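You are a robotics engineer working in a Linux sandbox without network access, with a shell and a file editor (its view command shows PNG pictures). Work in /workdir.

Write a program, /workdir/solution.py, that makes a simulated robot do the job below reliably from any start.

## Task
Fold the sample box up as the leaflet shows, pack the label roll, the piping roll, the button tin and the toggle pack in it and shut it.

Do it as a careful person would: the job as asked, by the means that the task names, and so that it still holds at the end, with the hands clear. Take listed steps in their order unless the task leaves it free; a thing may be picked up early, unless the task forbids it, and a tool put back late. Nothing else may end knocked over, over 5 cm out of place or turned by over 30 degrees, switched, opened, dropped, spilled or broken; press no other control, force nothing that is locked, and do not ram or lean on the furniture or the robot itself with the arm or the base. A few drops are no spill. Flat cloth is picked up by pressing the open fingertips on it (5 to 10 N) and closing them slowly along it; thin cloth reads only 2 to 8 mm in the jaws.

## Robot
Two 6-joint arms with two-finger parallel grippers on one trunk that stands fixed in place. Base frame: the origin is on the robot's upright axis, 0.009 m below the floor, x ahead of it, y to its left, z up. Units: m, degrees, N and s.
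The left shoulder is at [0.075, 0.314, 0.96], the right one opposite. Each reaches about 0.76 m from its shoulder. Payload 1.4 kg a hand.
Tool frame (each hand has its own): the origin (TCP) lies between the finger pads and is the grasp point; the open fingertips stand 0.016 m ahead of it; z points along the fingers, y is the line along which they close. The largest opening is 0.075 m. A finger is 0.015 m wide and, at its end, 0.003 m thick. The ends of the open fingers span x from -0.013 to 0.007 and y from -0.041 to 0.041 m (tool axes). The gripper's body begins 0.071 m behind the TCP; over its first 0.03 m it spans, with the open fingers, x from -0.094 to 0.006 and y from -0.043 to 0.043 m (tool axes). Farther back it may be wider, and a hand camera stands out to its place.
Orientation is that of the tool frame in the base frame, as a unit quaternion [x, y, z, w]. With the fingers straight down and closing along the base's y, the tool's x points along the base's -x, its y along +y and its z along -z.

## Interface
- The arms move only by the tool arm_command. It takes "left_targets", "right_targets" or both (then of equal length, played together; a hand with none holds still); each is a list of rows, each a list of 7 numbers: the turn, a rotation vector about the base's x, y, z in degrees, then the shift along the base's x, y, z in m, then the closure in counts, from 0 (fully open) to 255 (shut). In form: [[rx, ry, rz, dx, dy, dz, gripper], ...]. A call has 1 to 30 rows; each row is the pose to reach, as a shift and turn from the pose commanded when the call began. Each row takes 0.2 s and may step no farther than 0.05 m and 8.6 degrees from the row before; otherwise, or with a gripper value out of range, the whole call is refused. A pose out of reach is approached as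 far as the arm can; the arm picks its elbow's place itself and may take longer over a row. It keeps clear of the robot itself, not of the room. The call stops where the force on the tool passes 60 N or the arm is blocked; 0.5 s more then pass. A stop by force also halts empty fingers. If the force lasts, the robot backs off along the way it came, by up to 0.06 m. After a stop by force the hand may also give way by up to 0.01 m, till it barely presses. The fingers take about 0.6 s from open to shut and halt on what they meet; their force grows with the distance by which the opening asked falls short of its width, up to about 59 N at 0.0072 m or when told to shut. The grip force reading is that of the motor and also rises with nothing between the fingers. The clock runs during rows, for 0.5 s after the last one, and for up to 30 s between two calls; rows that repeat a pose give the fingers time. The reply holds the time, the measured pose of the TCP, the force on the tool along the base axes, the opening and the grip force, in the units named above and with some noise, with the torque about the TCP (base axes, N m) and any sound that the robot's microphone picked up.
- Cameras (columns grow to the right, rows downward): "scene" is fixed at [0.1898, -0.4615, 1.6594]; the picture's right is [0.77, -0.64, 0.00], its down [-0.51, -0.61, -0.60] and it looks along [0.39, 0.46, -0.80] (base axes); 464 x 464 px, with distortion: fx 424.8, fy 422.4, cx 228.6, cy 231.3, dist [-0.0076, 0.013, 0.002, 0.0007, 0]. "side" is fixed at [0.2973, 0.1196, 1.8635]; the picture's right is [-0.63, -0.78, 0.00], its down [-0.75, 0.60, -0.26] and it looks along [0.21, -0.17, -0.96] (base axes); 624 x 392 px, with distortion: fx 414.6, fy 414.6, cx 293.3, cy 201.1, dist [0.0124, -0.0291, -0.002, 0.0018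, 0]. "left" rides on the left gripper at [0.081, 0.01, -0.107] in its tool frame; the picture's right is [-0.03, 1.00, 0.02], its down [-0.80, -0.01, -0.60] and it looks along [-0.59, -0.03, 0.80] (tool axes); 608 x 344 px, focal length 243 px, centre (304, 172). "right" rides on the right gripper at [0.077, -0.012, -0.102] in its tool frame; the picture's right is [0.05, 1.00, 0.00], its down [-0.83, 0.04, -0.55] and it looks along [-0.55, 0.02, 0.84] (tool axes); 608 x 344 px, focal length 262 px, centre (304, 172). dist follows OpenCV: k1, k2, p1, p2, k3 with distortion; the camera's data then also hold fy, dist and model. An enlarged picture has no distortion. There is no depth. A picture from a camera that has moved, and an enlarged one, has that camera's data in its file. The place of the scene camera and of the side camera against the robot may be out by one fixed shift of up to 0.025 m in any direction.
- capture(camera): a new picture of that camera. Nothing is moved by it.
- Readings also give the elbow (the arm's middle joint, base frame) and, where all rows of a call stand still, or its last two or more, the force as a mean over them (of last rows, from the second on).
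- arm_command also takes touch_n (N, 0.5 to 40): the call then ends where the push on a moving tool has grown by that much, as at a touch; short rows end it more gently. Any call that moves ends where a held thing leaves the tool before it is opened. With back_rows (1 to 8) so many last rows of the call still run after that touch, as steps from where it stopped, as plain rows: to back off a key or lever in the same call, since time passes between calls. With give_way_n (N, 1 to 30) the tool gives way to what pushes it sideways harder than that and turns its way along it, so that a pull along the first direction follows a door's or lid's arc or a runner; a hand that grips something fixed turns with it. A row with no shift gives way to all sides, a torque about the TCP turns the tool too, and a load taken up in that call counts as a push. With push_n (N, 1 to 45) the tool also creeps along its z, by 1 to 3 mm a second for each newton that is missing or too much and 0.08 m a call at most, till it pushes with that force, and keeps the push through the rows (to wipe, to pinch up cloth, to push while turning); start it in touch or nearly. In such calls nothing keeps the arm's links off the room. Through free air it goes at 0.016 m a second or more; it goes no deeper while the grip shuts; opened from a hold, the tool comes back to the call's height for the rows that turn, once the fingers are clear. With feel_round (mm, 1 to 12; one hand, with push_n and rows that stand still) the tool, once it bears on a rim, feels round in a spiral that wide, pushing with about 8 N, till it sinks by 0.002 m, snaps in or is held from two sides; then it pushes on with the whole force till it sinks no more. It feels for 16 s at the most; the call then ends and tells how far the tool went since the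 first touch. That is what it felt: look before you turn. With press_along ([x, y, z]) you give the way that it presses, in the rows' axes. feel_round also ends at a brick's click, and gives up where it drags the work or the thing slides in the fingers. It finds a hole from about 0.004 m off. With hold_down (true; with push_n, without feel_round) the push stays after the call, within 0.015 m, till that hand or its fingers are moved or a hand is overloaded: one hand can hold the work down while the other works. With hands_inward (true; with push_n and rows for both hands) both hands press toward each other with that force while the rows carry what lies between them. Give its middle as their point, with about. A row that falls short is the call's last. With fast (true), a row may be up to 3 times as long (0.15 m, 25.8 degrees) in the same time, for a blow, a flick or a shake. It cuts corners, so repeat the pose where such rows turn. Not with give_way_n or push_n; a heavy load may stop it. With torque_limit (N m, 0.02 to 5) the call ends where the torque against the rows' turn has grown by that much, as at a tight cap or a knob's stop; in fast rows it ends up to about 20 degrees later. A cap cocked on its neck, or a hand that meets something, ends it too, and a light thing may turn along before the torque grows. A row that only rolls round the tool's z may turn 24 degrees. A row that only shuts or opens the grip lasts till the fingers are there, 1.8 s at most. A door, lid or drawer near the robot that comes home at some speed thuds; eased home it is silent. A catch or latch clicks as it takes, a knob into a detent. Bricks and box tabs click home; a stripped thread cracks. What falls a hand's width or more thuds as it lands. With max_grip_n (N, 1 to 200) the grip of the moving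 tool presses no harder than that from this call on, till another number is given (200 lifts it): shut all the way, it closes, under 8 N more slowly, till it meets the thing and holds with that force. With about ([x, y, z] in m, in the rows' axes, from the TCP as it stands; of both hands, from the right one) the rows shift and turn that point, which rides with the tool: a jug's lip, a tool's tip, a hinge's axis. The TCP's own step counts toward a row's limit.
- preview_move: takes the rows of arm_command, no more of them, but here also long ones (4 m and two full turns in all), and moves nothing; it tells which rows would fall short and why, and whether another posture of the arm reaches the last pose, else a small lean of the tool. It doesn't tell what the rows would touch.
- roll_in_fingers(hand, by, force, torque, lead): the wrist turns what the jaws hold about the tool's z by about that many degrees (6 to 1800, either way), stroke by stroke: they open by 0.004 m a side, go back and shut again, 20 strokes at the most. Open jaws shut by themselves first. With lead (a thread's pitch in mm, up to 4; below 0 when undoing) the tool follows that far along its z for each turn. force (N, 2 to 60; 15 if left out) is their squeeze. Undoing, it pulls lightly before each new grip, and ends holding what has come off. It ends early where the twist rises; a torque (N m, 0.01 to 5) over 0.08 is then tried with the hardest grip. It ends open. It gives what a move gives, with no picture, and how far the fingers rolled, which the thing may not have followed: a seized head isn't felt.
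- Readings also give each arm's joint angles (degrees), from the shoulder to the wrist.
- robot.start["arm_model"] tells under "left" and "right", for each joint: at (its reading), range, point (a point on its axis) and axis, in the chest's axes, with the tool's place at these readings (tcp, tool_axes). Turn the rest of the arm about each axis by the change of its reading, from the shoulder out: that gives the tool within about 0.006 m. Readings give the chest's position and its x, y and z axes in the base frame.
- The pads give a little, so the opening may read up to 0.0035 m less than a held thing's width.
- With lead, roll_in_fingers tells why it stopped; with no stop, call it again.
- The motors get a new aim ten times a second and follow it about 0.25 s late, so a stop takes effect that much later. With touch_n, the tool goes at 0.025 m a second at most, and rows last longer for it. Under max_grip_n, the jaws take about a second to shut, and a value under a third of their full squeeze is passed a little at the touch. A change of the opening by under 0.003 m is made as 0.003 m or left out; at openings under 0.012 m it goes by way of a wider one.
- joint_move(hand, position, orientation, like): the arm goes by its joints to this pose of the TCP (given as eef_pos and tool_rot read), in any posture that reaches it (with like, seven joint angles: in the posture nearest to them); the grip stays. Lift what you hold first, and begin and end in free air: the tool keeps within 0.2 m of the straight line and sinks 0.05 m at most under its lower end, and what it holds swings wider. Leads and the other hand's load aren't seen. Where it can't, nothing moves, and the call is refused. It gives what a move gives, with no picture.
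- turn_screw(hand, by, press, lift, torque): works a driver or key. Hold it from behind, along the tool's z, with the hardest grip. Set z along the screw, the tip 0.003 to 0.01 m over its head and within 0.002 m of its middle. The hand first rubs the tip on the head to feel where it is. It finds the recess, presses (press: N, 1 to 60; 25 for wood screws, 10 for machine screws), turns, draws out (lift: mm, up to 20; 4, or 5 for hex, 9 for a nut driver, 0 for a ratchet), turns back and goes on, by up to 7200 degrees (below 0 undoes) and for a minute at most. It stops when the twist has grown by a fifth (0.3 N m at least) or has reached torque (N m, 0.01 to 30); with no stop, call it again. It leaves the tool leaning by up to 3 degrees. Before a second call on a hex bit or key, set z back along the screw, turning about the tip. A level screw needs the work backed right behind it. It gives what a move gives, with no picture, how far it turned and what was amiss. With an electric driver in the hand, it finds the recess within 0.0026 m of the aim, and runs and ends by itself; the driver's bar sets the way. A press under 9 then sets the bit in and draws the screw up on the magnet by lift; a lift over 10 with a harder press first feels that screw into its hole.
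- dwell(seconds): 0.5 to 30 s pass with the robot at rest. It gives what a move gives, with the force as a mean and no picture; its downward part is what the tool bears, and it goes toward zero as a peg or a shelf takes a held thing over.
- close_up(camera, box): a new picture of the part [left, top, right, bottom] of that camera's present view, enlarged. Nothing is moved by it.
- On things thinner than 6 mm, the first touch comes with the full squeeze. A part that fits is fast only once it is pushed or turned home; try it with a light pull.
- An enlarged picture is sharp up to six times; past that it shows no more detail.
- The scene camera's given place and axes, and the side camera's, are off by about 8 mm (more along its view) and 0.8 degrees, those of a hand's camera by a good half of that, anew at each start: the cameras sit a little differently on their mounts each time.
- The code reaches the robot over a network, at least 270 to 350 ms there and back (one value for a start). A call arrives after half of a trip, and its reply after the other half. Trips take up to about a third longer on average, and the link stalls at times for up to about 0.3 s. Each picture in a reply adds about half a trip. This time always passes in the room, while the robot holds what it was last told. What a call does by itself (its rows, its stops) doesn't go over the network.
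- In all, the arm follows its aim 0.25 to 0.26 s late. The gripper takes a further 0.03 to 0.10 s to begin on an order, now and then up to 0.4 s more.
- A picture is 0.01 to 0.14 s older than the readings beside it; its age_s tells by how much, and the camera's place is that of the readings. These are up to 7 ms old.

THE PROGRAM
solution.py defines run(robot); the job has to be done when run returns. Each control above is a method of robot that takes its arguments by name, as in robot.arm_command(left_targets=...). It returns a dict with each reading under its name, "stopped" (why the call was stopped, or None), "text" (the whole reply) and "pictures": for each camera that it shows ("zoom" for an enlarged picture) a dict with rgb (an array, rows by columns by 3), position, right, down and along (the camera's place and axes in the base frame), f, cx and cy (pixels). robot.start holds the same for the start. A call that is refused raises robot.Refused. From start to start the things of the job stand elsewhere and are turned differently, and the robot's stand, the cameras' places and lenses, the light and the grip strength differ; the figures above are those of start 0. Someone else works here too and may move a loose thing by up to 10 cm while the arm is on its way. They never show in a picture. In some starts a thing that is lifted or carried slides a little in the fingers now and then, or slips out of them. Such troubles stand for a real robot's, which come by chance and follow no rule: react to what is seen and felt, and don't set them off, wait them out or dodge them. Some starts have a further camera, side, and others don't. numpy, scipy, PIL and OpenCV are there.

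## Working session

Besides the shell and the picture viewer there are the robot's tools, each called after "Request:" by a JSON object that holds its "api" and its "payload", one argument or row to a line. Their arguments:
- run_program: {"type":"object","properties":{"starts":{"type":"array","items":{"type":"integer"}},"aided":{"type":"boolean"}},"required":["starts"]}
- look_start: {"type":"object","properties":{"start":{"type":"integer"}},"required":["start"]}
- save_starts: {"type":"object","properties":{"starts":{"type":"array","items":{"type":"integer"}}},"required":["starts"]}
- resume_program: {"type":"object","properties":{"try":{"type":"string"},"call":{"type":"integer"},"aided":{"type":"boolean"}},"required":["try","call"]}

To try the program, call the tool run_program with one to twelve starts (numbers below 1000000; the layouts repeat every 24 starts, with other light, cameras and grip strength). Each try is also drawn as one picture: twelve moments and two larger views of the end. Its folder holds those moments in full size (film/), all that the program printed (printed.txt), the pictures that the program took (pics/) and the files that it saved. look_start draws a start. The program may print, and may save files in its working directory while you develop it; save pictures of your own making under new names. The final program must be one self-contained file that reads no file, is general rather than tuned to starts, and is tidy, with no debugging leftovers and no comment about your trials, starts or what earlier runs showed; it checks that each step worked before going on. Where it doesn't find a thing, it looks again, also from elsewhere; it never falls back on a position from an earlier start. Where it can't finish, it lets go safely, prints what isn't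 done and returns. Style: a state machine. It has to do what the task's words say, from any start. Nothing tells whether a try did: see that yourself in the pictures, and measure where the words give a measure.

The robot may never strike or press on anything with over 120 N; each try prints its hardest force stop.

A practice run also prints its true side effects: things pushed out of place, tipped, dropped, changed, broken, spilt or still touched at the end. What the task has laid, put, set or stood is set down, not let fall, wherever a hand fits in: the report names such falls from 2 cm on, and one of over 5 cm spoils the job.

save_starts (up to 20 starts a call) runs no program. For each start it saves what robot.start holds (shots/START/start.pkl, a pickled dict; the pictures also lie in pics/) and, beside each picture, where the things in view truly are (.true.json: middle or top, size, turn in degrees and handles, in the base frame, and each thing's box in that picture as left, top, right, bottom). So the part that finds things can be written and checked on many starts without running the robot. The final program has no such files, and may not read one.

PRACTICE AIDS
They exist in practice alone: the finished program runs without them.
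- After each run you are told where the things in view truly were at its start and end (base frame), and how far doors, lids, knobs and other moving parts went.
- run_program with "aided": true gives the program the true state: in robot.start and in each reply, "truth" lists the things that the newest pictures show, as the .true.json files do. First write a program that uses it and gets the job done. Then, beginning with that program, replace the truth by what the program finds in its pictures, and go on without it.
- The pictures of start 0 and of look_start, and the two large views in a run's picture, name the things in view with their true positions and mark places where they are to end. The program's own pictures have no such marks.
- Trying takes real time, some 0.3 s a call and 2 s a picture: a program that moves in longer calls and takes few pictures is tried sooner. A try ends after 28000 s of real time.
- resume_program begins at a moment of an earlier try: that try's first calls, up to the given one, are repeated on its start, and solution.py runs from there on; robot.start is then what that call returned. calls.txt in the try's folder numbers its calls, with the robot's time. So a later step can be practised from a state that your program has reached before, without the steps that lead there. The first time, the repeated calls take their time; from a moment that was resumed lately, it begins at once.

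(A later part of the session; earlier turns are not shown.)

Request:
{"api": "run_program", "payload": {
  "starts": [0,1,8,11],
  "aided": true
}}

```text
start 0: the program ran to its end; ended at 1111 s after 391 calls; force stops 0; side effects: none; picture: runs/103_start0/film.png
truly, at the start (base frame, m): sample box middle [0.462, 0.105, 0.75], turned -63.0 degrees; label roll middle [0.498, -0.111, 0.759]; sample box inside top [0.464, 0.106, 0.752], turned -63.0 degrees; piping roll middle [0.482, -0.208, 0.759]; button tin middle [0.45, 0.304, 0.759], turned 62.0 degrees; toggle pack middle [0.584, 0.346, 0.76], turned -33.0 degrees; sample box left side middle [0.413, 0.203, 0.75], turned to 0.0 degrees (shut 90.0, open 0.0); sample box left front ear middle [0.326, 0.159, 0.75], turned to -0.0 degrees (shut 90.0, open 0.0); sample box left back ear middle [0.497, 0.246, 0.75], turned to 0.0 degrees (shut 90.0, open 0.0)
truly, at the end (base frame, m): sample box middle [0.594, 0.031, 0.75], turned 54.0 degrees; label roll middle [0.505, -0.4, 0.758]; sample box inside top [0.592, 0.032, 0.752], turned 54.0 degrees; piping roll middle [0.477, -0.31, 0.759]; button tin middle [0.419, 0.35, 0.759], turned 70.0 degrees; toggle pack middle [0.518, 0.37, 0.76], turned 9.0 degrees; sample box lid flap middle [0.374, 0.19, 0.75], turned to 0.1 degrees (shut 90.0, open 0.0); sample box right lid wing middle [0.487, 0.205, 0.768], turned to 100.0 degrees (shut 90.0, open 0.0); sample box lid middle [0.443, 0.14, 0.75], turned to 0.0 degrees (shut 90.0, open 0.0); sample box left lid wing middle [0.394, 0.077, 0.768], turned to 97.0 degrees (shut 90.0, open 0.0); sample box back wall middle [0.516, 0.087, 0.75], turned to -0.0 degrees (shut 90.0,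 open 0.0); sample box right back ear middle [0.574, 0.12, 0.774], turned to 89.6 degrees (shut 90.0, open 0.0); sample box left back ear middle [0.503, 0.023, 0.774], turned to 89.6 degrees (shut 90.0, open 0.0)
truly, parts that move: sample box left side turns from 90 (shut) to 0 (open) degrees: 0 at the start, 0 to 140.4 on the way, 89.7 at the end; sample box left front ear turns from 90 (shut) to 0 (open) degrees: -0 at the start, -12.3 to 148.9 on the way, 89.6 at the end; sample box left back ear turns from 90 (shut) to 0 (open) degrees: 0 at the start, -12.3 to 153.6 on the way, 89.6 at the end; sample box front wall turns from 90 (shut) to 0 (open) degrees: -0 at the start, -0 to 91.1 on the way, 89.4 at the end; sample box left lid wing turns from 90 (shut) to 0 (open) degrees: 0 at the start, 0 to 163.6 on the way, 97 at the end; sample box wall top turns from 90 (shut) to 0 (open) degrees: -0 at the start, -0 to 98.3 on the way, 85.5 at the end; sample box inner wall turns from 90 (shut) to 0 (open) degrees: -0 at the start, -0 to 111.7 on the way, 93.6 at the end; sample box back wall turns from 90 (shut) to 0 (open) degrees: -0 at the start, -0.8 to 0.5 on the way, -0 at the end

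start 1: the program ran to its end; ended at 1886 s after 739 calls; force stops 0; side effects: none; picture: runs/103_start1/film.png
truly, at the start (base frame, m): sample box middle [0.499, 0.02, 0.744], turned 130.0 degrees; label roll middle [0.508, -0.382, 0.753]; sample box inside top [0.498, 0.019, 0.746], turned 130.0 degrees; piping roll middle [0.294, 0.119, 0.752]; button tin middle [0.308, -0.298, 0.753], turned -124.0 degrees; toggle pack middle [0.474, 0.223, 0.753], turned 146.0 degrees; sample box lid flap middle [0.292, -0.154, 0.744], turned to 0.0 degrees (shut 90.0, open 0.0); sample box left lid wing middle [0.42, -0.177, 0.744], turned to 0.0 degrees (shut 90.0, open 0.0); sample box lid middle [0.358, -0.099, 0.744], turned to 0.0 degrees (shut 90.0, open 0.0); sample box right back ear middle [0.356, 0.043, 0.744], turned to 0.0 degrees (shut 90.0, open 0.0); sample box right lid wing middle [0.291, -0.025, 0.744], turned to 0.0 degrees (shut 90.0, open 0.0); sample box left back ear middle [0.498, -0.125, 0.744], turned to 0.0 degrees (shut 90.0, open 0.0); sample box back wall middle [0.427, -0.041, 0.744], turned to -0.0 degrees (shut 90.0, open 0.0); sample box right side middle [0.428, 0.104, 0.744], turned to 0.0 degrees (shut 90.0, open 0.0); sample box right front ear middle [0.503, 0.167, 0.744], turned to -0.0 degrees (shut 90.0, open 0.0); sample box left side middle [0.57, -0.064, 0.744], turned to 0.0 degrees (shut 90.0, open 0.0)
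truly, at the end (base frame, m): sample box middle [0.442, 0.087, 0.744], turned -11.0 degrees; label roll middle [0.401, 0.058, 0.756]; sample box inside top [0.442, 0.089, 0.746], turned -11.0 degrees; piping roll middle [0.474, 0.108, 0.755]; button tin middle [0.473, 0.044, 0.756], turned -47.0 degrees; toggle pack middle [0.403, 0.102, 0.756], turned 172.0 degrees; sample box lid middle [0.458, 0.166, 0.845], turned to 55.2 degrees (shut 90.0, open 0.0); sample box lid flap middle [0.453, 0.144, 0.927], turned to -6.7 degrees (shut 90.0, open 0.0); sample box wall top middle [0.429, 0.02, 0.792], turned to 85.9 degrees (shut 90.0, open 0.0); sample box left lid wing middle [0.373, 0.165, 0.843], turned to 88.4 degrees (shut 90.0, open 0.0); sample box right lid wing middle [0.534, 0.133, 0.843], turned to 91.2 degrees (shut 90.0, open 0.0); sample box front wall middle [0.428, 0.017, 0.768], turned to 89.4 degrees (shut 90.0, open 0.0); sample box back wall middle [0.459, 0.172, 0.763], turned to 52.1 degrees (shut 90.0, open 0.0); sample box inner wall middle [0.429, 0.024, 0.769], turned to 93.2 degrees (shut 90.0, open 0.0); sample box left back ear middle [0.397, 0.167, 0.768], turned to 88.3 degrees (shut 90.0, open 0.0); sample box left front ear middle [0.372, 0.031, 0.768], turned to 89.6 degrees (shut 90.0, open 0.0)
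truly, parts that move: sample box lid flap turns from 90 (shut) to 0 (open) degrees: 0 at the start, -51.5 to 123.4 on the way, -6.7 at the end; sample box left lid wing turns from 90 (shut) to 0 (open) degrees: 0 at the start, 0 to 157.7 on the way, 88.4 at the end; sample box lid turns from 90 (shut) to 0 (open) degrees: 0 at the start, -0.2 to 95.3 on the way, 55.2 at the end; sample box right back ear turns from 90 (shut) to 0 (open) degrees: 0 at the start, -16.3 to 154.4 on the way, 89.4 at the end; sample box right lid wing turns from 90 (shut) to 0 (open) degrees: 0 at the start, 0 to 163 on the way, 91.2 at the end; sample box left back ear turns from 90 (shut) to 0 (open) degrees: 0 at the start, -16.5 to 154.1 on the way, 88.3 at the end; sample box back wall turns from 90 (shut) to 0 (open) degrees: -0 at the start, -0.8 to 90.6 on the way, 52.1 at the end; sample box right side turns from 90 (shut) to 0 (open) degrees: 0 at the start, 0 to 141.9 on the way, 90.3 at the end

start 8: the program ran to its end; ended at 1637 s after 604 calls; force stops 0; side effects: none; picture: runs/103_start8/film.png
truly, at the start (base frame, m): sample box middle [0.456, -0.117, 0.738], turned -123.0 degrees; label roll middle [0.535, 0.1, 0.747]; sample box inside top [0.457, -0.118, 0.74], turned -123.0 degrees; piping roll middle [0.34, -0.315, 0.747]; button tin middle [0.535, -0.464, 0.747], turned 4.0 degrees; toggle pack middle [0.376, 0.151, 0.746], turned 140.0 degrees; sample box right front ear middle [0.314, -0.157, 0.738], turned to -0.0 degrees (shut 90.0, open 0.0); sample box right side middle [0.396, -0.21, 0.738], turned to 0.0 degrees (shut 90.0, open 0.0); sample box right back ear middle [0.476, -0.261, 0.738], turned to 0.0 degrees (shut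 90.0, open 0.0); sample box inner wall middle [0.331, -0.037, 0.738], turned to 0.0 degrees (shut 90.0, open 0.0); sample box wall top middle [0.353, -0.051, 0.738], turned to -0.0 degrees (shut 90.0, open 0.0); sample box front wall middle [0.375, -0.066, 0.738], turned to -0.0 degrees (shut 90.0, open 0.0); sample box left front ear middle [0.433, 0.028, 0.738], turned to -0.0 degrees (shut 90.0, open 0.0); sample box back wall middle [0.536, -0.169, 0.738], turned to -0.0 degrees (shut 90.0, open 0.0); sample box right lid wing middle [0.56, -0.303, 0.738], turned to 0.0 degrees (shut 90.0, open 0.0); sample box left side middle [0.515, -0.024, 0.738], turned to 0.0 degrees (shut 90.0, open 0.0)
truly, at the end (base frame, m): sample box middle [0.399, -0.06, 0.738], turned -3.0 degrees; label roll middle [0.432, -0.027, 0.75]; sample box inside top [0.399, -0.058, 0.74], turned -3.0 degrees; piping roll middle [0.362, -0.081, 0.75]; button tin middle [0.431, -0.085, 0.75], turned 167.0 degrees; toggle pack middle [0.369, -0.022, 0.749], turned 174.0 degrees; sample box left front ear middle [0.338, -0.125, 0.761], turned to 89.6 degrees (shut 90.0, open 0.0); sample box wall top middle [0.395, -0.128, 0.786], turned to 85.2 degrees (shut 90.0, open 0.0); sample box front wall middle [0.395, -0.131, 0.762], turned to 89.4 degrees (shut 90.0, open 0.0); sample box inner wall middle [0.395, -0.124, 0.763], turned to 93.9 degrees (shut 90.0, open 0.0); sample box lid flap middle [0.395, -0.12, 0.768], turned to 87.4 degrees (shut 90.0, open 0.0); sample box right front ear middle [0.452, -0.131, 0.762], turned to 89.6 degrees (shut 90.0, open 0.0); sample box left side middle [0.313, -0.055, 0.762], turned to 90.9 degrees (shut 90.0, open 0.0); sample box left lid wing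 middle [0.32, -0.051, 0.769], turned to 99.8 degrees (shut 90.0, open 0.0); sample box lid middle [0.399, -0.053, 0.786], turned to 92.1 degrees (shut 90.0, open 0.0); sample box left back ear middle [0.343, 0.012, 0.761], turned to 89.4 degrees (shut 90.0, open 0.0)
truly, parts that move: sample box right front ear turns from 90 (shut) to 0 (open) degrees: -0 at the start, -20.2 to 150.6 on the way, 89.6 at the end; sample box right side turns from 90 (shut) to 0 (open) degrees: 0 at the start, 0 to 143.4 on the way, 90.2 at the end; sample box right back ear turns from 90 (shut) to 0 (open) degrees: 0 at the start, -20.2 to 152.5 on the way, 89.4 at the end; sample box inner wall turns from 90 (shut) to 0 (open) degrees: 0 at the start, 0 to 109.5 on the way, 93.9 at the end; sample box wall top turns from 90 (shut) to 0 (open) degrees: -0 at the start, -0 to 97.6 on the way, 85.2 at the end; sample box front wall turns from 90 (shut) to 0 (open) degrees: -0 at the start, -0 to 91 on the way, 89.4 at the end; sample box left front ear turns from 90 (shut) to 0 (open) degrees: -0 at the start, -18.2 to 149.8 on the way, 89.6 at the end; sample box back wall turns from 90 (shut) to 0 (open) degrees: -0 at the start, -0.9 to 90.7 on the way, 87.3 at the end

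start 11: the program ran to its end; ended at 1583 s after 580 calls; force stops 0; side effects: none; picture: runs/103_start11/film.png
truly, at the start (base frame, m): sample box middle [0.559, 0.123, 0.742], turned 146.0 degrees; label roll middle [0.358, 0.287, 0.751]; sample box inside top [0.558, 0.121, 0.744], turned 146.0 degrees; piping roll middle [0.339, 0.141, 0.75]; button tin middle [0.535, -0.245, 0.75], turned 101.0 degrees; toggle pack middle [0.355, -0.246, 0.75], turned 117.0 degrees; sample box right back ear middle [0.415, 0.105, 0.742], turned to 0.0 degrees (shut 90.0, open 0.0); sample box right side middle [0.467, 0.184, 0.742], turned to 0.0 degrees (shut 90.0, open 0.0); sample box right lid wing middle [0.371, 0.022, 0.742], turned to 0.0 degrees (shut 90.0, open 0.0); sample box right front ear middle [0.521, 0.265, 0.742], turned to -0.0 degrees (shut 90.0, open 0.0); sample box lid flap middle [0.408, -0.102, 0.742], turned to 0.0 degrees (shut 90.0, open 0.0); sample box back wall middle [0.506, 0.044, 0.742], turned to -0.0 degrees (shut 90.0, open 0.0); sample box lid middle [0.456, -0.031, 0.742], turned to 0.0 degrees (shut 90.0, open 0.0); sample box front wall middle [0.612, 0.202, 0.742], turned to -0.0 degrees (shut 90.0, open 0.0); sample box wall top middle [0.627, 0.224, 0.742], turned to -0.0 degrees (shut 90.0, open 0.0); sample box inner wall middle [0.641, 0.246, 0.742], turned to 0.0 degrees (shut 90.0, open 0.0)
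truly, at the end (base frame, m): sample box middle [0.399, -0.048, 0.742], turned -1.0 degrees; label roll middle [0.43, -0.015, 0.754]; piping roll middle [0.357, -0.016, 0.753]; button tin middle [0.361, -0.075, 0.753], turned 96.0 degrees; toggle pack middle [0.428, -0.074, 0.753], turned -1.0 degrees; sample box left front ear middle [0.34, -0.115, 0.766], turned to 89.6 degrees (shut 90.0, open 0.0); sample box wall top middle [0.398, -0.117, 0.789], turned to 86.4 degrees (shut 90.0, open 0.0); sample box front wall middle [0.397, -0.12, 0.766], turned to 89.4 degrees (shut 90.0, open 0.0); sample box inner wall middle [0.398, -0.113, 0.766], turned to 92.7 degrees (shut 90.0, open 0.0); sample box lid flap middle [0.398, -0.108, 0.771], turned to 87.2 degrees (shut 90.0, open 0.0); sample box right front ear middle [0.455, -0.117, 0.766], turned to 89.6 degrees (shut 90.0, open 0.0); sample box left side middle [0.312, -0.047, 0.766], turned to 89.7 degrees (shut 90.0, open 0.0); sample box left lid wing middle [0.32, -0.043, 0.772], turned to 100.2 degrees (shut 90.0, open 0.0); sample box lid middle [0.399, -0.041, 0.79], turned to 92.3 degrees (shut 90.0, open 0.0); sample box left back ear middle [0.34, 0.021, 0.766], turned to 89.4 degrees (shut 90.0, open 0.0); sample box right lid wing middle [0.481, -0.045, 0.772], turned to 88.9 degrees (shut 90.0, open 0.0)
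truly, parts that move: sample box right back ear turns from 90 (shut) to 0 (open) degrees: 0 at the start, -17.7 to 155.3 on the way, 89.9 at the end; sample box right side turns from 90 (shut) to 0 (open) degrees: 0 at the start, 0 to 142.4 on the way, 90.1 at the end; sample box right lid wing turns from 90 (shut) to 0 (open) degrees: 0 at the start, 0 to 150.9 on the way, 88.9 at the end; sample box right front ear turns from 90 (shut) to 0 (open) degrees: -0 at the start, -17.7 to 149.5 on the way, 89.6 at the end; sample box lid flap turns from 90 (shut) to 0 (open) degrees: 0 at the start, 0 to 124 on the way, 87.2 at the end; sample box back wall turns from 90 (shut) to 0 (open) degrees: -0 at the start, -0.9 to 90.7 on the way, 87.3 at the end; sample box lid turns from 90 (shut) to 0 (open) degrees: 0 at the start, -0.2 to 95.3 on the way, 92.3 at the end; sample box front wall turns from 90 (shut) to 0 (open) degrees: -0 at the start, -0 to 91.2 on the way, 89.4 at the end
```

```bash
cd /workdir && ./sm 103
```

```text
103_start0 |survey@0 miss24 |clear_table@26 |sides@71 r:rs16 0 15 30 47 l:ls8 0 14 33 49 |ears@151 stop172 |front@222 stop267 |wings@285 l:rw0 0 16 40 stop317 miss323 66 l:lw8 0 16 41 |flap@364 !(box cannot be moved) !(box cannot be moved) !(box cannot be moved) !(box cannot be moved) t1095
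103_start1 |survey@0 |clear_table@26 |sides@62 r:ls8 0 14 32 50 r:rs16 -0 14 34 54 |ears@152 |front@211 stop258 |wings@273 l:rw8 0 l:rw0 14 37 l:lw0 0 18 34 |flap@349 l:f8 -0 15 39 |raise_back@383 miss425 |pack@426 miss452 |shut@505 miss557 !(lid does not stay down) miss596 miss596 miss617 miss618 !(lid does not stay down) miss656 miss656 miss677 miss678 miss678 !(lid does not stay down) miss737 !(lid does not stay down) t1770
103_start8 |survey@0 miss10 |clear_table@26 |sides@62 l:ls8 0 14 33 50 r:rs16 -0 14 32 53 |ears@143 |front@210 stop255 stop259 stop264 |wings@277 l:rw0 0 18 34 miss319 67 l:lw8 0 14 40 stop357 |flap@363 l:f8 -0 15 39 |raise_back@397 |pack@440 stop510 !(button tin slipped out of fingers) |shut@543 |None@596 t1620
103_start11 |survey@0 |clear_table@26 |sides@71 r:rs8 -0 13 30 48 l:ls8 -0 13 32 56 |ears@160 |front@227 |wings@287 l:rw8 0 16 l:rw0 33 l:lw0 0 18 35 91 miss363 |flap@363 l:f8 -0 15 40 |raise_back@397 miss440 |pack@440 |shut@519 miss532 |None@572 t1566
```

```bash
cd /workdir && wc -l src/* && cat src/f_job.py
```

```text
  199 src/a_base.py
  375 src/b_box.py
  176 src/c_things.py
  185 src/d_motion.py
  350 src/e_bench.py
  526 src/f_job.py
  110 src/z_dev.py
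    0 src/z_exp.py
 1921 total
# ---------------------------------------------------------------- where the fingers go, in the box frame

DIP, FIRST_ROLL, ROLL, PITCH = -3.5, 24, 30, 45
FLAT = 12  # a panel that rests lower than this has to be taken from the very table
SPRING_BACK = 0.58  # the part of a bend that a crease keeps
END = {"front": -1, "back": 1}
EAR_BEND = {"front": 151, "back": 156}
LOCKED = {"front wall": 90, "wall top": 86, "inner wall": 93,
          **{f"{flank} {fold}": 89 for flank in FLANK for fold in ("side", "front ear")}}
SHUT = {"back wall": 87, "lid": 94, "flap": 86}
LID_REACH = 85  # how far from its crease the lid is pushed shut
AT_TUCK = 66  # the lid's angle while its flap is bent in
TUCKING = [*((AT_TUCK, y, 63) for y in (-90, -80, -72, -65, -59, -55, -55)),  # that angle, and y and z of the push
           (69, -56, 60), (72, -57, 58), (75, -59, 57), (78, -61, 56), (81, -63, 56), (81, -63, 56)]


def crease_way(fold, facing, tilt, inset, roll, gap=WIDE, press=0, shove=0):
    """One fingertip stands inset from the fold's crease; the other lies outward of it, lifted by the roll."""
    panel = PANELS[fold]
    target = way(vec(-inset, -16 * facing * abs(panel.outward[1]), HALF_CARD),
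                 attitude(85 * facing, tilt, -facing * roll), gap, vec(-shove, 0, -press), vec(4, facing * gap / 2, 16))
    return framed(pose(panel.hinge, rot(bearing(*panel.outward[:2]) * Z)), target)


def plan_stroke(length, inset, angle, furthest):
    """The rolls and the openings of a stroke at a panel, and the angle that it should reach.

    The panel's edge clings to the outer finger and rolls along with it; the jaws close a little too much, which
    keeps up their squeeze. Once the panel is steep enough to slide along the finger, they push it right over.
    """
    rolls = np.linspace(0, ROLL, 15)
    excess = np.interp(rolls, [0, 22], [3, 6])
    slopes = np.degrees(np.arcsin(np.minimum(1, sin(angle) + inset * sin(rolls) / length)))
    tightest = inset * sin(furthest) / sin(furthest - rolls)
    gaps = np.maximum(inset * cos(rolls) + length * cos(slopes) - excess, tightest)
    if slopes[-1] < 68:
        return rolls, gaps, ROLL + slopes[-1] - 10
    return np.r_[rolls, [ROLL] * 5], np.r_[gaps, np.linspace(gaps[-1], tightest[-1], 5)], furthest


def crease_vantage(fold, facing, tilt, angle):
    """From here the panel's edge shows against the table, in a place that tells its angle."""
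    return raised(crease_way(fold, facing, tilt, np.interp(angle, [25, 80], [-15, 145]), 0), 65)


def crease_needs(hand, *stance):
    return {hand: [crease_way(*stance, *settings, press=30) for settings in ((20, -3, WIDE), (40, ROLL, 20))]
            + [crease_vantage(*stance, angle) for angle in (0, 90)]}


def ear_way(flank, end, angle, gap):
    """The fingers lie on both faces of an ear of a raised side."""
    sense, onward = FLANK[flank], END[end]
    reach, twist, first_tilt = (20, max(angle, 25), 0) if end == "front" else (27, angle, 18)
    tilt = np.interp(angle, [40, 75, 110, 145], [first_tilt, 11, 11, 0])
    return way(vec(88.5 * sense, 68.3 * onward, 22) + reach * vec(-sense * sin(angle), onward * cos(angle), 0),
               attitude(onward * (90 + sense * twist), tilt), gap)


def pitch_way(pitch):
    """The fingers lie on both faces of the left side, with the box pitched forward about its front crease."""
    hinge = PANELS["front wall"].hinge
    return framed(pose(hinge, rot(pitch * X)) @ pose(-hinge), way(vec(-87, -35, 8), attitude(90)))


def front_place(wall, top):
    """Where to push the inner wall: close to the wall's top at first, so that the lower crease there gives first."""
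    angles = wall, min(top, 85), max(top - 85, 0)
    under = folded("inner wall", vec(46, -169, -HALF_CARD), *angles) - vec(0, 4, 20)
    behind = folded("inner wall", vec(46, np.interp(top, [40, 90], [-149, -153]), -2.5), *angles)
    return under + np.clip((wall + top - 85) / 12, 0, 1) * (behind - under)


def front_way(wall, top, push=ZERO, heading=180, gap=0, lean=0):
    """The finger that will come down inside the box lies against the inner wall."""
    return way(front_place(wall, top), attitude(heading, 27, lean), gap, push, TIP - gap / 2 * Y)


def corner_way(wall, top, x, z, push=ZERO):
    """One finger lies against the inner wall and the other is at x and z, by the right side."""
    place = front_place(wall, top)
    span = vec(x - place[0], place[2] - z)
    return way(place, attitude(100, 27, bearing(*span)), norm(span), push, TIP + vec(-3, norm(span) / 2, 0))


def pinch_way(gap, height, press=0):
    """One finger lies on the outside of the front wall, the other this far inward of it."""
    return way(vec(46, gap - 74, height), attitude(180, 27), gap, -press * Z, TIP - gap / 2 * Y)


def flap_way(wall, flap, gap, pull=0):
    """The fingers lie on both faces of the raised flap and keep the lid stretched."""
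    return way(folded("flap", 264 * Y, wall, 0, flap), attitude(0, 27, wall + flap - 86), gap,
               rot(wall * X) @ vec(0, pull, 0.3 * pull))


def lid_way(wall, lid, reach, off=0):
    """The fingertips lie against the lid's outside, this far above its crease."""
    return way(folded("lid", vec(0, 118.3 + reach, -3.5), wall, lid) + off * Y,
               attitude(0, 10, -np.interp(wall + lid, [60, 120, 180], [62, 35, 30])), 0)


def clamp_way(lid, reach=62, off=0, push=ZERO):
    """One fingertip lies on the lid; the other is this far behind the back wall, so that the box cannot slide away."""
    place = folded("lid", vec(0, 118.3 + reach, -2.5), 90, lid)
    span = vec(73.5 + off, 36) - place[1:]
    gap = min(norm(span), WIDE)
    return way(place, attitude(0, 10, max(bearing(*span), -38)), gap, push, TIP - gap / 2 * Y)


def tuck_way(y, z):
    """The shut fingers come at the box from its front."""
    return way(vec(0, y, z), attitude(0, 5, 30), 0)


def packing_ways(hand, thing, column, tilt):
    """A thing's way over the wall to its place: the left hand fills the back row, the right hand the front row."""
    if thing == "toggle pack":
        down, y, heading = (22, 28, 0) if hand == "left" else (-22, -22, 180)
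    else:
        down, y, heading = (24, 37, -90) if hand == "left" else (-23, -25, 90)
    x, entry = 35.5 * column, (-145, down) if hand == "left" else (40, -125)
    axes = attitude(heading, np.clip(tilt, *((-9, -5) if heading == -90 else (-10, 25))))
    return [way(place, axes) for place in vec([*entry, 62], [x, down, 62], [x, down, 10], [x, y, 5.5])]


# ----------------------------------------------------------------------------------------- the job

STATES = ("survey", "clear_table", "fold_sides", "fold_ears", "fold_front", "fold_wings", "fold_flap", "raise_back",
          "pack", "shut")
MOST_ROUNDS, MOST_TROUBLES = 45, 8  # in any one state


class Job(Bench):
    """The state machine: each state does one piece of the work, or sees that it is done, and names the next."""

    def survey(self):
        """find the box and the things"""
        self.look_round()
        return "clear_table"

    def clear_table(self):
        """make room for the box"""
        ordered = sorted(THINGS, key=lambda thing: self.things[thing].place[1])
        for hand, index in (("right", 0), ("right", 1), ("left", 3), ("left", 2)):
            if self.put_aside(hand, ordered[index]):
                return "clear_table"
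        return "fold_sides"

    def fold_sides(self):
        """fold up the sides"""
        return "fold_sides" if self.crease_any(("right side", "left side"), 79, 146, LID_AWAY) else "fold_ears"

    def fold_ears(self):
        """fold in the ears"""
        holders, needs = {}, {}
        ends = {flank: [end for end in END if self.belief.angle(f"{flank} {end} ear") < 80] for flank in FLANK}
        for flank in filter(ends.get, FLANK):
            holder = holders[flank] = way(vec(-50 * FLANK[flank], 12, HALF_CARD), attitude(90, 3, -24 * FLANK[flank]), 0, -12 * Z)
            ways = [raised(ear_way(flank, end, angle, 5), height) for end in ends[flank]
                    for angle, height in ((0, 0), (0, 55), (25, 0), (50, 0), (86, 55), (120, 0), (EAR_BEND[end], 0))]
            needs[flank] = {OTHER[flank]: [holder, raised(holder, 80)], flank: ways,
                            "both": [{OTHER[flank]: holder, flank: target} for target in ways]}
        if not needs:
            return "fold_front"
        flank = max(needs, key=lambda flank: self.ease_of(needs[flank]))
        if self.bring(needs[flank], LID_AWAY):
            self.hold(OTHER[flank], holders[flank])
            for end in ends[flank]:
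                self.bend_ear(flank, end)
            self.arms.park(flank)
            self.visit(OTHER[flank], raised(holders[flank], 80))
        return "fold_ears"

    def fold_front(self):
        """fold up the front wall and roll it over the ears till its tabs click"""
        holder = way(vec(-87, 28, 22), attitude(90), 0, vec(0, -2, -20))
        presser = way(vec(-65, -67, 49), attitude(90, 4, -65), 0, -16 * Z)
        pitching = [pitch_way(pitch) for pitch in range(0, PITCH + 1, 3)]
        rolling = [front_way(90, 20), corner_way(87, 55, 87, 32), front_way(88, 95, gap=60, lean=10), pinch_way(34, 6)]
        needs = {"left": [holder, raised(holder, 70), presser, raised(pitching[0], 84), pitching[-1]],
                 "right": [shifted(front_way(20, 0), vec(0, -16, z)) for z in (0, 60)] + rolling,
                 "both": [{"left": holder, "right": target} for target in rolling]}
        if not self.bring(needs, LID_AWAY):
            return "fold_front"
        if self.belief.angle("front wall") < 17:
            self.press_front(pitching)
            return "fold_front"
        self.arms.park("right")
        self.take("left", raised(holder, 0), 200)
        self.work({"left": [holder]})
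        self.belief.expect("left side", 90, 2)
        self.arms.heard = ""
        self.tip_front()
        self.pinch_front()
        self.work({"left": [raised(holder, 0)]})
        self.arms.jaws("left", 25)
        self.work({"left": [shifted(holder, shift)._replace(gap=25) for shift in vec([-3, 0, 45], [-50, 0, 55])]})
        self.lock_front(presser)
        return "fold_wings"

    def fold_wings(self):
        """fold up the lid's wings"""
        return "fold_wings" if self.crease_any(("right wing", "left wing"), 92, 170, LID_NEAR) else "fold_flap"

    def fold_flap(self):
        """fold up the lid's flap"""
        return "fold_flap" if self.crease_any(("flap",), 64, 125, LID_LEFT) else "raise_back"

    def raise_back(self):
        """fold up the back wall"""
        belief = self.belief
        wall, lid = belief.angle("back wall"), belief.angle("lid")
        if wall > 38:
            return "pack"
        holder = way(vec(0, 5, HALF_CARD), attitude(0, 10, 32), 0, -22 * Z)
        lifter = [flap_way(0, 74, 0), flap_way(60, 70, 0), lid_way(25, 0, 85, 110), lid_way(94, 30, 25)]
        if self.bring({"right": [holder], "left": lifter}, LID_LEFT):
            self.hold("right", holder)
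            if wall < 10:
                self.lift_lid()
            else:
                self.push_lid((wall + 20, lid + 22, 50), (94, lid + 22, 25))
                self.arms.wait(4)
                self.work({"left": [lid_way(step, lid + 15, 25, 10) for step in np.linspace(85, 50, 5)]}, step=8)
                self.work({"left": [lid_way(50, lid + 15, 25, 110), raised(lid_way(50, 15, 25, 140), 60)]})
            self.visit("right", shifted(holder, vec(0, -45, 85)))
            self.look("left")
        return "raise_back"

    def pack(self):
        """pack the things"""
        for thing, seen in list(self.things.items()):
            place = turned(seen.place - self.belief.mean[:2], -self.belief.mean[3])
            if outside_box(place, (80, 65)) < 0:
                self.packed.append(place)
                del self.things[thing]
        if not self.things:
            return "shut"
        hand, first = "left" if len(self.packed) < 2 else "right", len(self.packed) % 2 == 0
        nearest = sorted(self.things, key=lambda thing: -SIDE[hand] * self.things[thing].place[1])
        thing = min(nearest[:1 + first], key=THINGS.index)
        needs = {each: [target for column in (1, -1) for target in packing_ways(each, THINGS[0], column, 4)]
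                 + packing_ways(each, "toggle pack", -SIDE[each], 4) for each in SIDE}
        if not self.packed and not self.bring(needs, LID_ASLANT):
            return "pack"

        def room(column):
            place = apply(packing_ways(hand, thing, column, 0)[-1].tool, TIP)[:2]
            return min([40, *(norm(place - taken) for taken in self.packed)])

        column = -SIDE[hand] if thing == "toggle pack" else max((SIDE[hand], -SIDE[hand]), key=room)
        self.pack_thing(hand, thing, column)
        return "pack"

    def shut(self):
        """shut the lid"""
        wall, lid = self.belief.angle("back wall"), self.belief.angle("lid")
        if self.is_shut():
            return None
        stop, tucked = tuck_way(-77, 32), tuck_way(-55, 58)
        needs = {"right": [stop, tuck_way(-100, 105), tucked], "both": [{"left": clamp_way(81), "right": tucked}],
                 "left": [lid_way(wall, lid, LID_REACH, 110), lid_way(90, 28, LID_REACH), clamp_way(90)]}
        if self.bring(needs, LID_LEFT):
            self.visit_alone("right", shifted(stop, vec(0, -35, 45)))
            self.work({"right": [shifted(stop, -18 * Y), stop]}, step=12)
            self.push_lid((90, max(lid, 28), LID_REACH))
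            self.lower_lid(max(lid, 28))
            self.tuck_flap()
            self.press_lid()
        return "shut"

    def crease_any(self, folds, enough, furthest, usual):
        """Works on one of these folds that does not yet rest at enough degrees. Tells whether there was one."""
        belief = self.belief
        folds = [fold for fold in folds if belief.angle(fold) < enough]
        if not folds:
            return False

        def merit(option, boxes=None):
            return min(self.ease_of(crease_needs(*option), boxes), 14) - abs(option[3] - 8) / 5

        options = list(product(SIDE, folds, (1, -1), (8, 0, 16, 24)))
        best = max(options, key=lambda option: merit(option) + belief.angle(option[1]) / 10 * (merit(option) > 0))
        if merit(best) < EASY:
            usual = usual if self.raised_sides() else vec(*usual[:2], belief.mean[3])
            best = max(options, key=lambda option: merit(option, self.boxes_at(usual)))
            if not self.bring(crease_needs(*best), usual):
                return True
        self.crease(best[0], best[1:], furthest)
        return True

    def crease(self, hand, stance, furthest):
        """Bends a panel further up: one finger pins its neighbour down, the other takes its edge and rolls over."""
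        arms, belief, fold = self.arms, self.belief, stance[0]
        vantage = crease_vantage(*stance, belief.angle(fold))
        if norm(change_between(arms.here(hand).tool, belief.box @ vantage.tool)) > 40:
            self.visit_alone(hand, vantage)
        panel, angle = PANELS[fold], np.clip(belief.angle(fold), 0, 90)
        if angle < FLAT:
            inset, dip, wide, press = 8, DIP, panel.length + 16, 36
        else:
            inset = min(68 - panel.length * cos(angle), 0.85 * panel.length * sin(furthest - ROLL) / sin(ROLL))
            dip, wide, press = 0, WIDE, 27

        def at(roll, gap=wide, force=0):
            return crease_way(*stance, inset, roll, gap, force, 4 * (force == press))

        self.work({hand: [raised(at(0), height) for height in (60, panel.length * sin(angle) + 12)]})
        self.work({hand: [at(dip + 1), at(dip + 1, wide, 4)]}, step=6)
        inset = (panel.hinge - apply(inv(belief.box) @ arms.here(hand).tool, at(0).point)) @ panel.outward
        belief.loosen(4, 2)
        if angle < FLAT:
            rolls, gap = np.linspace(DIP, FIRST_ROLL, 15), panel.length + inset
            belief.expect(fold, SPRING_BACK * (angle + FIRST_ROLL + 5), 8)
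            stroke = [at(roll, gap, press)._replace(gap=panel.length - 4) for roll in rolls]
            self.work({hand: [at(dip, wide, press)]})
            self.work({hand: stroke[:1]}, rest=4, max_grip_n=18)
        else:
            rolls, gaps, reached = plan_stroke(panel.length, inset, angle, furthest)
            belief.expect(fold, SPRING_BACK * reached, 10)
            stroke, gap = [at(*step, press) for step in zip(rolls, gaps)], gaps[-1]
            self.work({hand: [at(dip, step, press) for step in (wide, *np.arange(gaps[0], wide - 2, 3.5)[::-1])]})
        self.work({hand: stroke})
        arms.wait(5)
        opening = [at(rolls[-1], *step) for step in np.linspace((gap, press - 1), (WIDE, 15), 7)]
        self.work({hand: [*opening, at(rolls[-1] - 4, WIDE), raised(at(10, WIDE), 25), raised(at(0, WIDE), 60),
                          crease_vantage(*stance, belief.angle(fold))]}, max_grip_n=200)
        self.look(hand)

    def bend_ear(self, flank, end):
        """Twists an ear far enough inward, loosely between the fingers, for it to spring back square."""
        arms, hand, fold, furthest = self.arms, flank, f"{flank} {end} ear", EAR_BEND[end]
        angle = self.belief.angle(fold)

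        def sweep(start, finish):
            return [ear_way(flank, end, step, 5) for step in np.linspace(start, finish, 9)]

        self.visit(hand, raised(ear_way(flank, end, angle, 40), 55))
        self.work({hand: [ear_way(flank, end, angle, 40)]}, step=12)
        taken = max(angle, 25 * (end == "front"))
        self.work({hand: [ear_way(flank, end, *step) for step in np.linspace((angle, 40), (taken, 5), 6)]
                   + sweep(taken, furthest)})
        gripped = 1 < arms.jaws(hand, 0, 15) < 6
        arms.wait(4)
        arms.jaws(hand, 5)
        off = ear_way(flank, end, 86, 30)
        self.work({hand: [*sweep(furthest, 86), off, off, raised(off, 55)]})
        if not gripped:
            raise Trouble(f"the {fold} is not between the fingers")
        self.belief.expect(fold, SPRING_BACK * furthest, 2)
        self.belief.loosen(2, 2)

    def press_front(self, pitching):
        """Pitches the box forward by a side, so that the table starts the front wall's fold."""
        self.arms.park("right")
        self.take("left", pitching[0], 50)
        self.belief.expect("front wall", SPRING_BACK * PITCH - 4, 6)
        self.belief.loosen(6, 3)
        self.work({"left": [grip._replace(push=-5 * Z) for grip in pitching]})
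        self.arms.wait(4)
        self.work({"left": pitching[::-1]})
        self.release("left", pitching[0])

    def tip_front(self):
        """Raises the front wall and tips its top in over the ears, which lie low enough only under upright sides."""
        arms, belief = self.arms, self.belief
        wall, top = belief.angle("front wall"), belief.angle("wall top") + belief.angle("inner wall")
        start = front_way(wall, top, Y)
        self.visit("right", shifted(start, vec(0, -16, 60)))
        for fold in ("front wall", "wall top", "inner wall"):
            belief.expect(fold, 45, 14)
        self.work({"right": [shifted(start, -16 * Y), start]}, step=10)
        rising = np.linspace((wall, top), (89, max(top, 12)), 14)
        self.work({"right": [front_way(*angles, 2 * Y) for angles in rising]}, step=5, rest=8)
        arms.follow(self.on_box({"right": [front_way(90, angle) for angle in (28, 42, 54, 62, 62)]}), 7)
        light = vec(0, 1.5, -1.5)
        self.work({"right": [front_way(87, 55, light, heading) for heading in range(180, 99, -20)]}, step=6)
        self.work({"right": [corner_way(87, 55, x, z, light) for x, z in ((70, 68), (120, 68), (113, 34), (98, 32))]})
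        self.work({"right": [corner_way(87, 55, 87, 32, light - 1.5 * X)]}, rest=4)
        arms.follow(self.on_box({"right": [corner_way(89, angle, 87, 28) for angle in (65, 78, 90, 100, 100)]}), 7)
        if self.tip_height("right") > 55:
            raise Trouble("the wall's top does not go down")

    def pinch_front(self):
        """Changes fingers on the inner wall, pushes it down and pinches it against the front wall."""
        arms, push = self.arms, vec(0, 0.5, -4.5)
        self.work({"right": [corner_way(89, 95, 102, z, push) for z in (32, 63)]})
        self.work({"right": [corner_way(89, 95, x, z, push) for x, z in np.linspace((102, 63), (47, 48.3), 7)]})
        self.work({"right": [front_way(89, 95, push, 100, gap, 13) for gap in (0, 15, 30, 45, 60)]})
        self.work({"right": [front_way(89, 95, push, heading, 60, 13) for heading in range(120, 181, 20)]})
        self.work({"right": [front_way(89, 95, push, gap=60)]})
        arms.follow(self.on_box({"right": [front_way(89, angle, gap=58) for angle in (110, 122, 130, 130, 130)]}), 14)
        if self.tip_height("right") > 43:
            raise Trouble("the inner wall does not go down")
        self.work({"right": [pinch_way(40, 30, 6), pinch_way(32, 22, 8)]}, step=6)
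        arms.follow(self.on_box({"right": [pinch_way(*step) for step in ((29, 14), (27, 7), (26, 7))]}), 16)
        self.work({"right": [pinch_way(gap, 7, 3) for gap in (24, 20, 16, 12, 9)]})
        arms.jaws("right", 0)

    def lock_front(self, presser):
        """Presses on the wall's top and eases the pinch, so that the tabs drop into their slots."""
        arms, belief, aside = self.arms, self.belief, shifted(presser, vec(-60, 25, 25))
        self.work({"left": [aside, shifted(presser, vec(-15, 0, 15))]})
        self.work({"left": [raised(presser, 8), presser._replace(push=-2 * Z), presser]}, step=6, rest=4)
        for gap in (13, 0) * 5:
            if "click" not in arms.heard:
                arms.jaws("right", gap)
        arms.jaws("right", WIDE)
        self.work({"left": [raised(presser, 0), raised(presser, 15), aside]})
        arms.go({"right": [raised(arms.here("right"), 90)]})
        belief.loosen(5, 3)
        if "click" not in arms.heard:
            raise Trouble("the front wall's tabs did not click")
        for fold, angle in LOCKED.items():
            belief.expect(fold, angle, 1)
        self.look("right")

    def lift_lid(self):
        """Lifts the stretched lid by its flap, so that the back wall keeps off the table."""
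        arms, flap = self.arms, self.belief.angle("flap")
        self.take("left", flap_way(0, flap, AJAR), 20)
        self.belief.expect("back wall", 25, 8)
        self.belief.expect("lid", 2, 4)
        self.work({"left": [flap_way(wall, flap - wall / 6, 0, min(4, wall / 6)) for wall in np.linspace(0, 60, 21)]})
        arms.wait(4)
        self.work({"left": [flap_way(wall, flap - 5, 0) for wall in (52, 44, 36)]})
        arms.jaws("left", 40)
        self.work({"left": [shifted(flap_way(36, flap, 40), vec(0, -15, 50)), way(vec(0, 300, 170), attitude(0, 10, -30))]})

    def push_lid(self, *stages):
        """Gets under the lid near its end and pushes it up through stages: the wall's angle, the lid's, and the reach."""
        wall, lid = self.belief.angle("back wall"), self.belief.angle("lid")
        start = wall, lid, max(stages[0][2], np.interp(wall + lid, [40, 65], [85, 35]))
        self.visit("left", raised(lid_way(*start, 110), 40))
        self.work({"left": [lid_way(*start, off) for off in (110, 25)]})
        self.belief.expect("back wall", 48, 10)
        self.belief.expect("lid", SPRING_BACK * stages[-1][1], 10)
        for stage in stages:
            self.arms.follow(self.on_box({"left": [lid_way(*step) for step in np.linspace(start, stage, 6)]}), 10)
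            start = stage

    def lower_lid(self, lid):
        """Brings the lid down till its flap hangs over the front wall, and looks at it with the other hand."""
        belief = self.belief
        self.work({"left": [clamp_way(lid, LID_REACH, 10, -Y)]}, step=6)
        lowering = [clamp_way(*step, 10) for step in np.linspace((lid, LID_REACH), (AT_TUCK, 62), 7)]
        self.arms.follow(self.on_box({"left": lowering}), 10)
        self.work({"left": [lowering[-1]._replace(push=vec(0, -0.5, -2.7))]})
        self.work({"right": [tuck_way(-105, 45), tuck_way(-100, 105)]})
        belief.loosen(4, 1)
        belief.expect("back wall", 89, 2)
        belief.expect("lid", AT_TUCK - 1, 5)
        belief.unsettle(["flap"], 5)
        self.look("right")

    def tuck_flap(self):
        """Lowers the lid further while the other hand bends its flap in behind the front wall."""
        self.work({"left": [clamp_way(AT_TUCK - 2, push=vec(0, -1, -2.2))]}, step=4)
        self.work({"right": [tuck_way(-100, 63)]}, step=12)
        self.arms.follow(self.on_box({"left": [clamp_way(lid) for lid, _, _ in TUCKING],
                                      "right": [tuck_way(y, z) for _, y, z in TUCKING]}), 9)
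        self.work({"right": [tuck_way(-80, 65), tuck_way(-130, 90)]}, step=8)
        if self.tip_height("left") > 68:
            raise Trouble("the flap does not go in")

    def press_lid(self):
        """Presses the lid home, and looks whether it stays there."""
        belief, home = self.belief, clamp_way(91, 66, 3)
        self.work({"left": [home._replace(push=-5 * Z), home._replace(push=-13 * Z)]}, step=4)
        self.arms.wait(6)
        self.work({"left": [home, raised(home, 30), shifted(lid_way(90, 91, LID_REACH), vec(0, 110, 60))]}, step=12)
        self.arms.wait(3)
        belief.loosen(4, 2)
        for fold, angle in SHUT.items():
            belief.expect(fold, angle, 4)
        for hand in SIDE:
            if not belief.see_box(self.view(hand)):
                for fold in SHUT:
                    belief.expect(fold, 65, 28)
                self.look(hand)
        if not self.is_shut():
            raise Trouble("the lid does not stay down")

    def is_shut(self):
        return self.belief.angle("back wall") > 80 and self.belief.angle("back wall") + self.belief.angle("lid") > 174

    def pack_thing(self, hand, thing, column):
        """Takes a thing to its place in the box, going there and back close by the shoulder to clear the lid."""
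        arms, belief = self.arms, self.belief
        bypass = way(vec(290, 300 * SIDE[hand], belief.table + 45), attitude(0, -5))
        tilt = self.pick(hand, thing, -7 if hand == "left" and thing != "toggle pack" else 4)
        path = packing_ways(hand, thing, column, tilt)
        for target in (bypass, framed(belief.box, path[0])):
            self.convey(hand, thing, target)
        with suppress(Trouble):
            self.look(OTHER[hand])
        self.put(hand, thing, self.on_box({hand: path})[hand])
        self.work({hand: [raised(path[1], 15), raised(path[0], 20)]})
        belief.loosen(3, 2)
        self.look(hand)
        arms.travel(hand, raised(bypass, 30))

    def recover(self):
        """Gets the hands out of whatever they were at, and finds the box afresh."""
        self.let_go()
        if self.desk is not None:
            self.find_box()


def run(robot):
    job, state, upset = Job(robot), STATES[0], False
    rounds, troubles = Counter(), Counter()
    while state and rounds[state] < MOST_ROUNDS and troubles[state] < MOST_TROUBLES:
        rounds[state] += 1
        try:
            if upset:
                job.recover()
            state, upset = getattr(job, state)(), False
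        except (Trouble, robot.Refused) as trouble:
            print(f"While trying to {getattr(job, state).__doc__}: {trouble}.")
            troubles[state] += 1
            upset = True
    job.let_go()
    for undone in STATES[STATES.index(state):] if state else ():
        print(f"Not done: {getattr(job, undone).__doc__}.")
```

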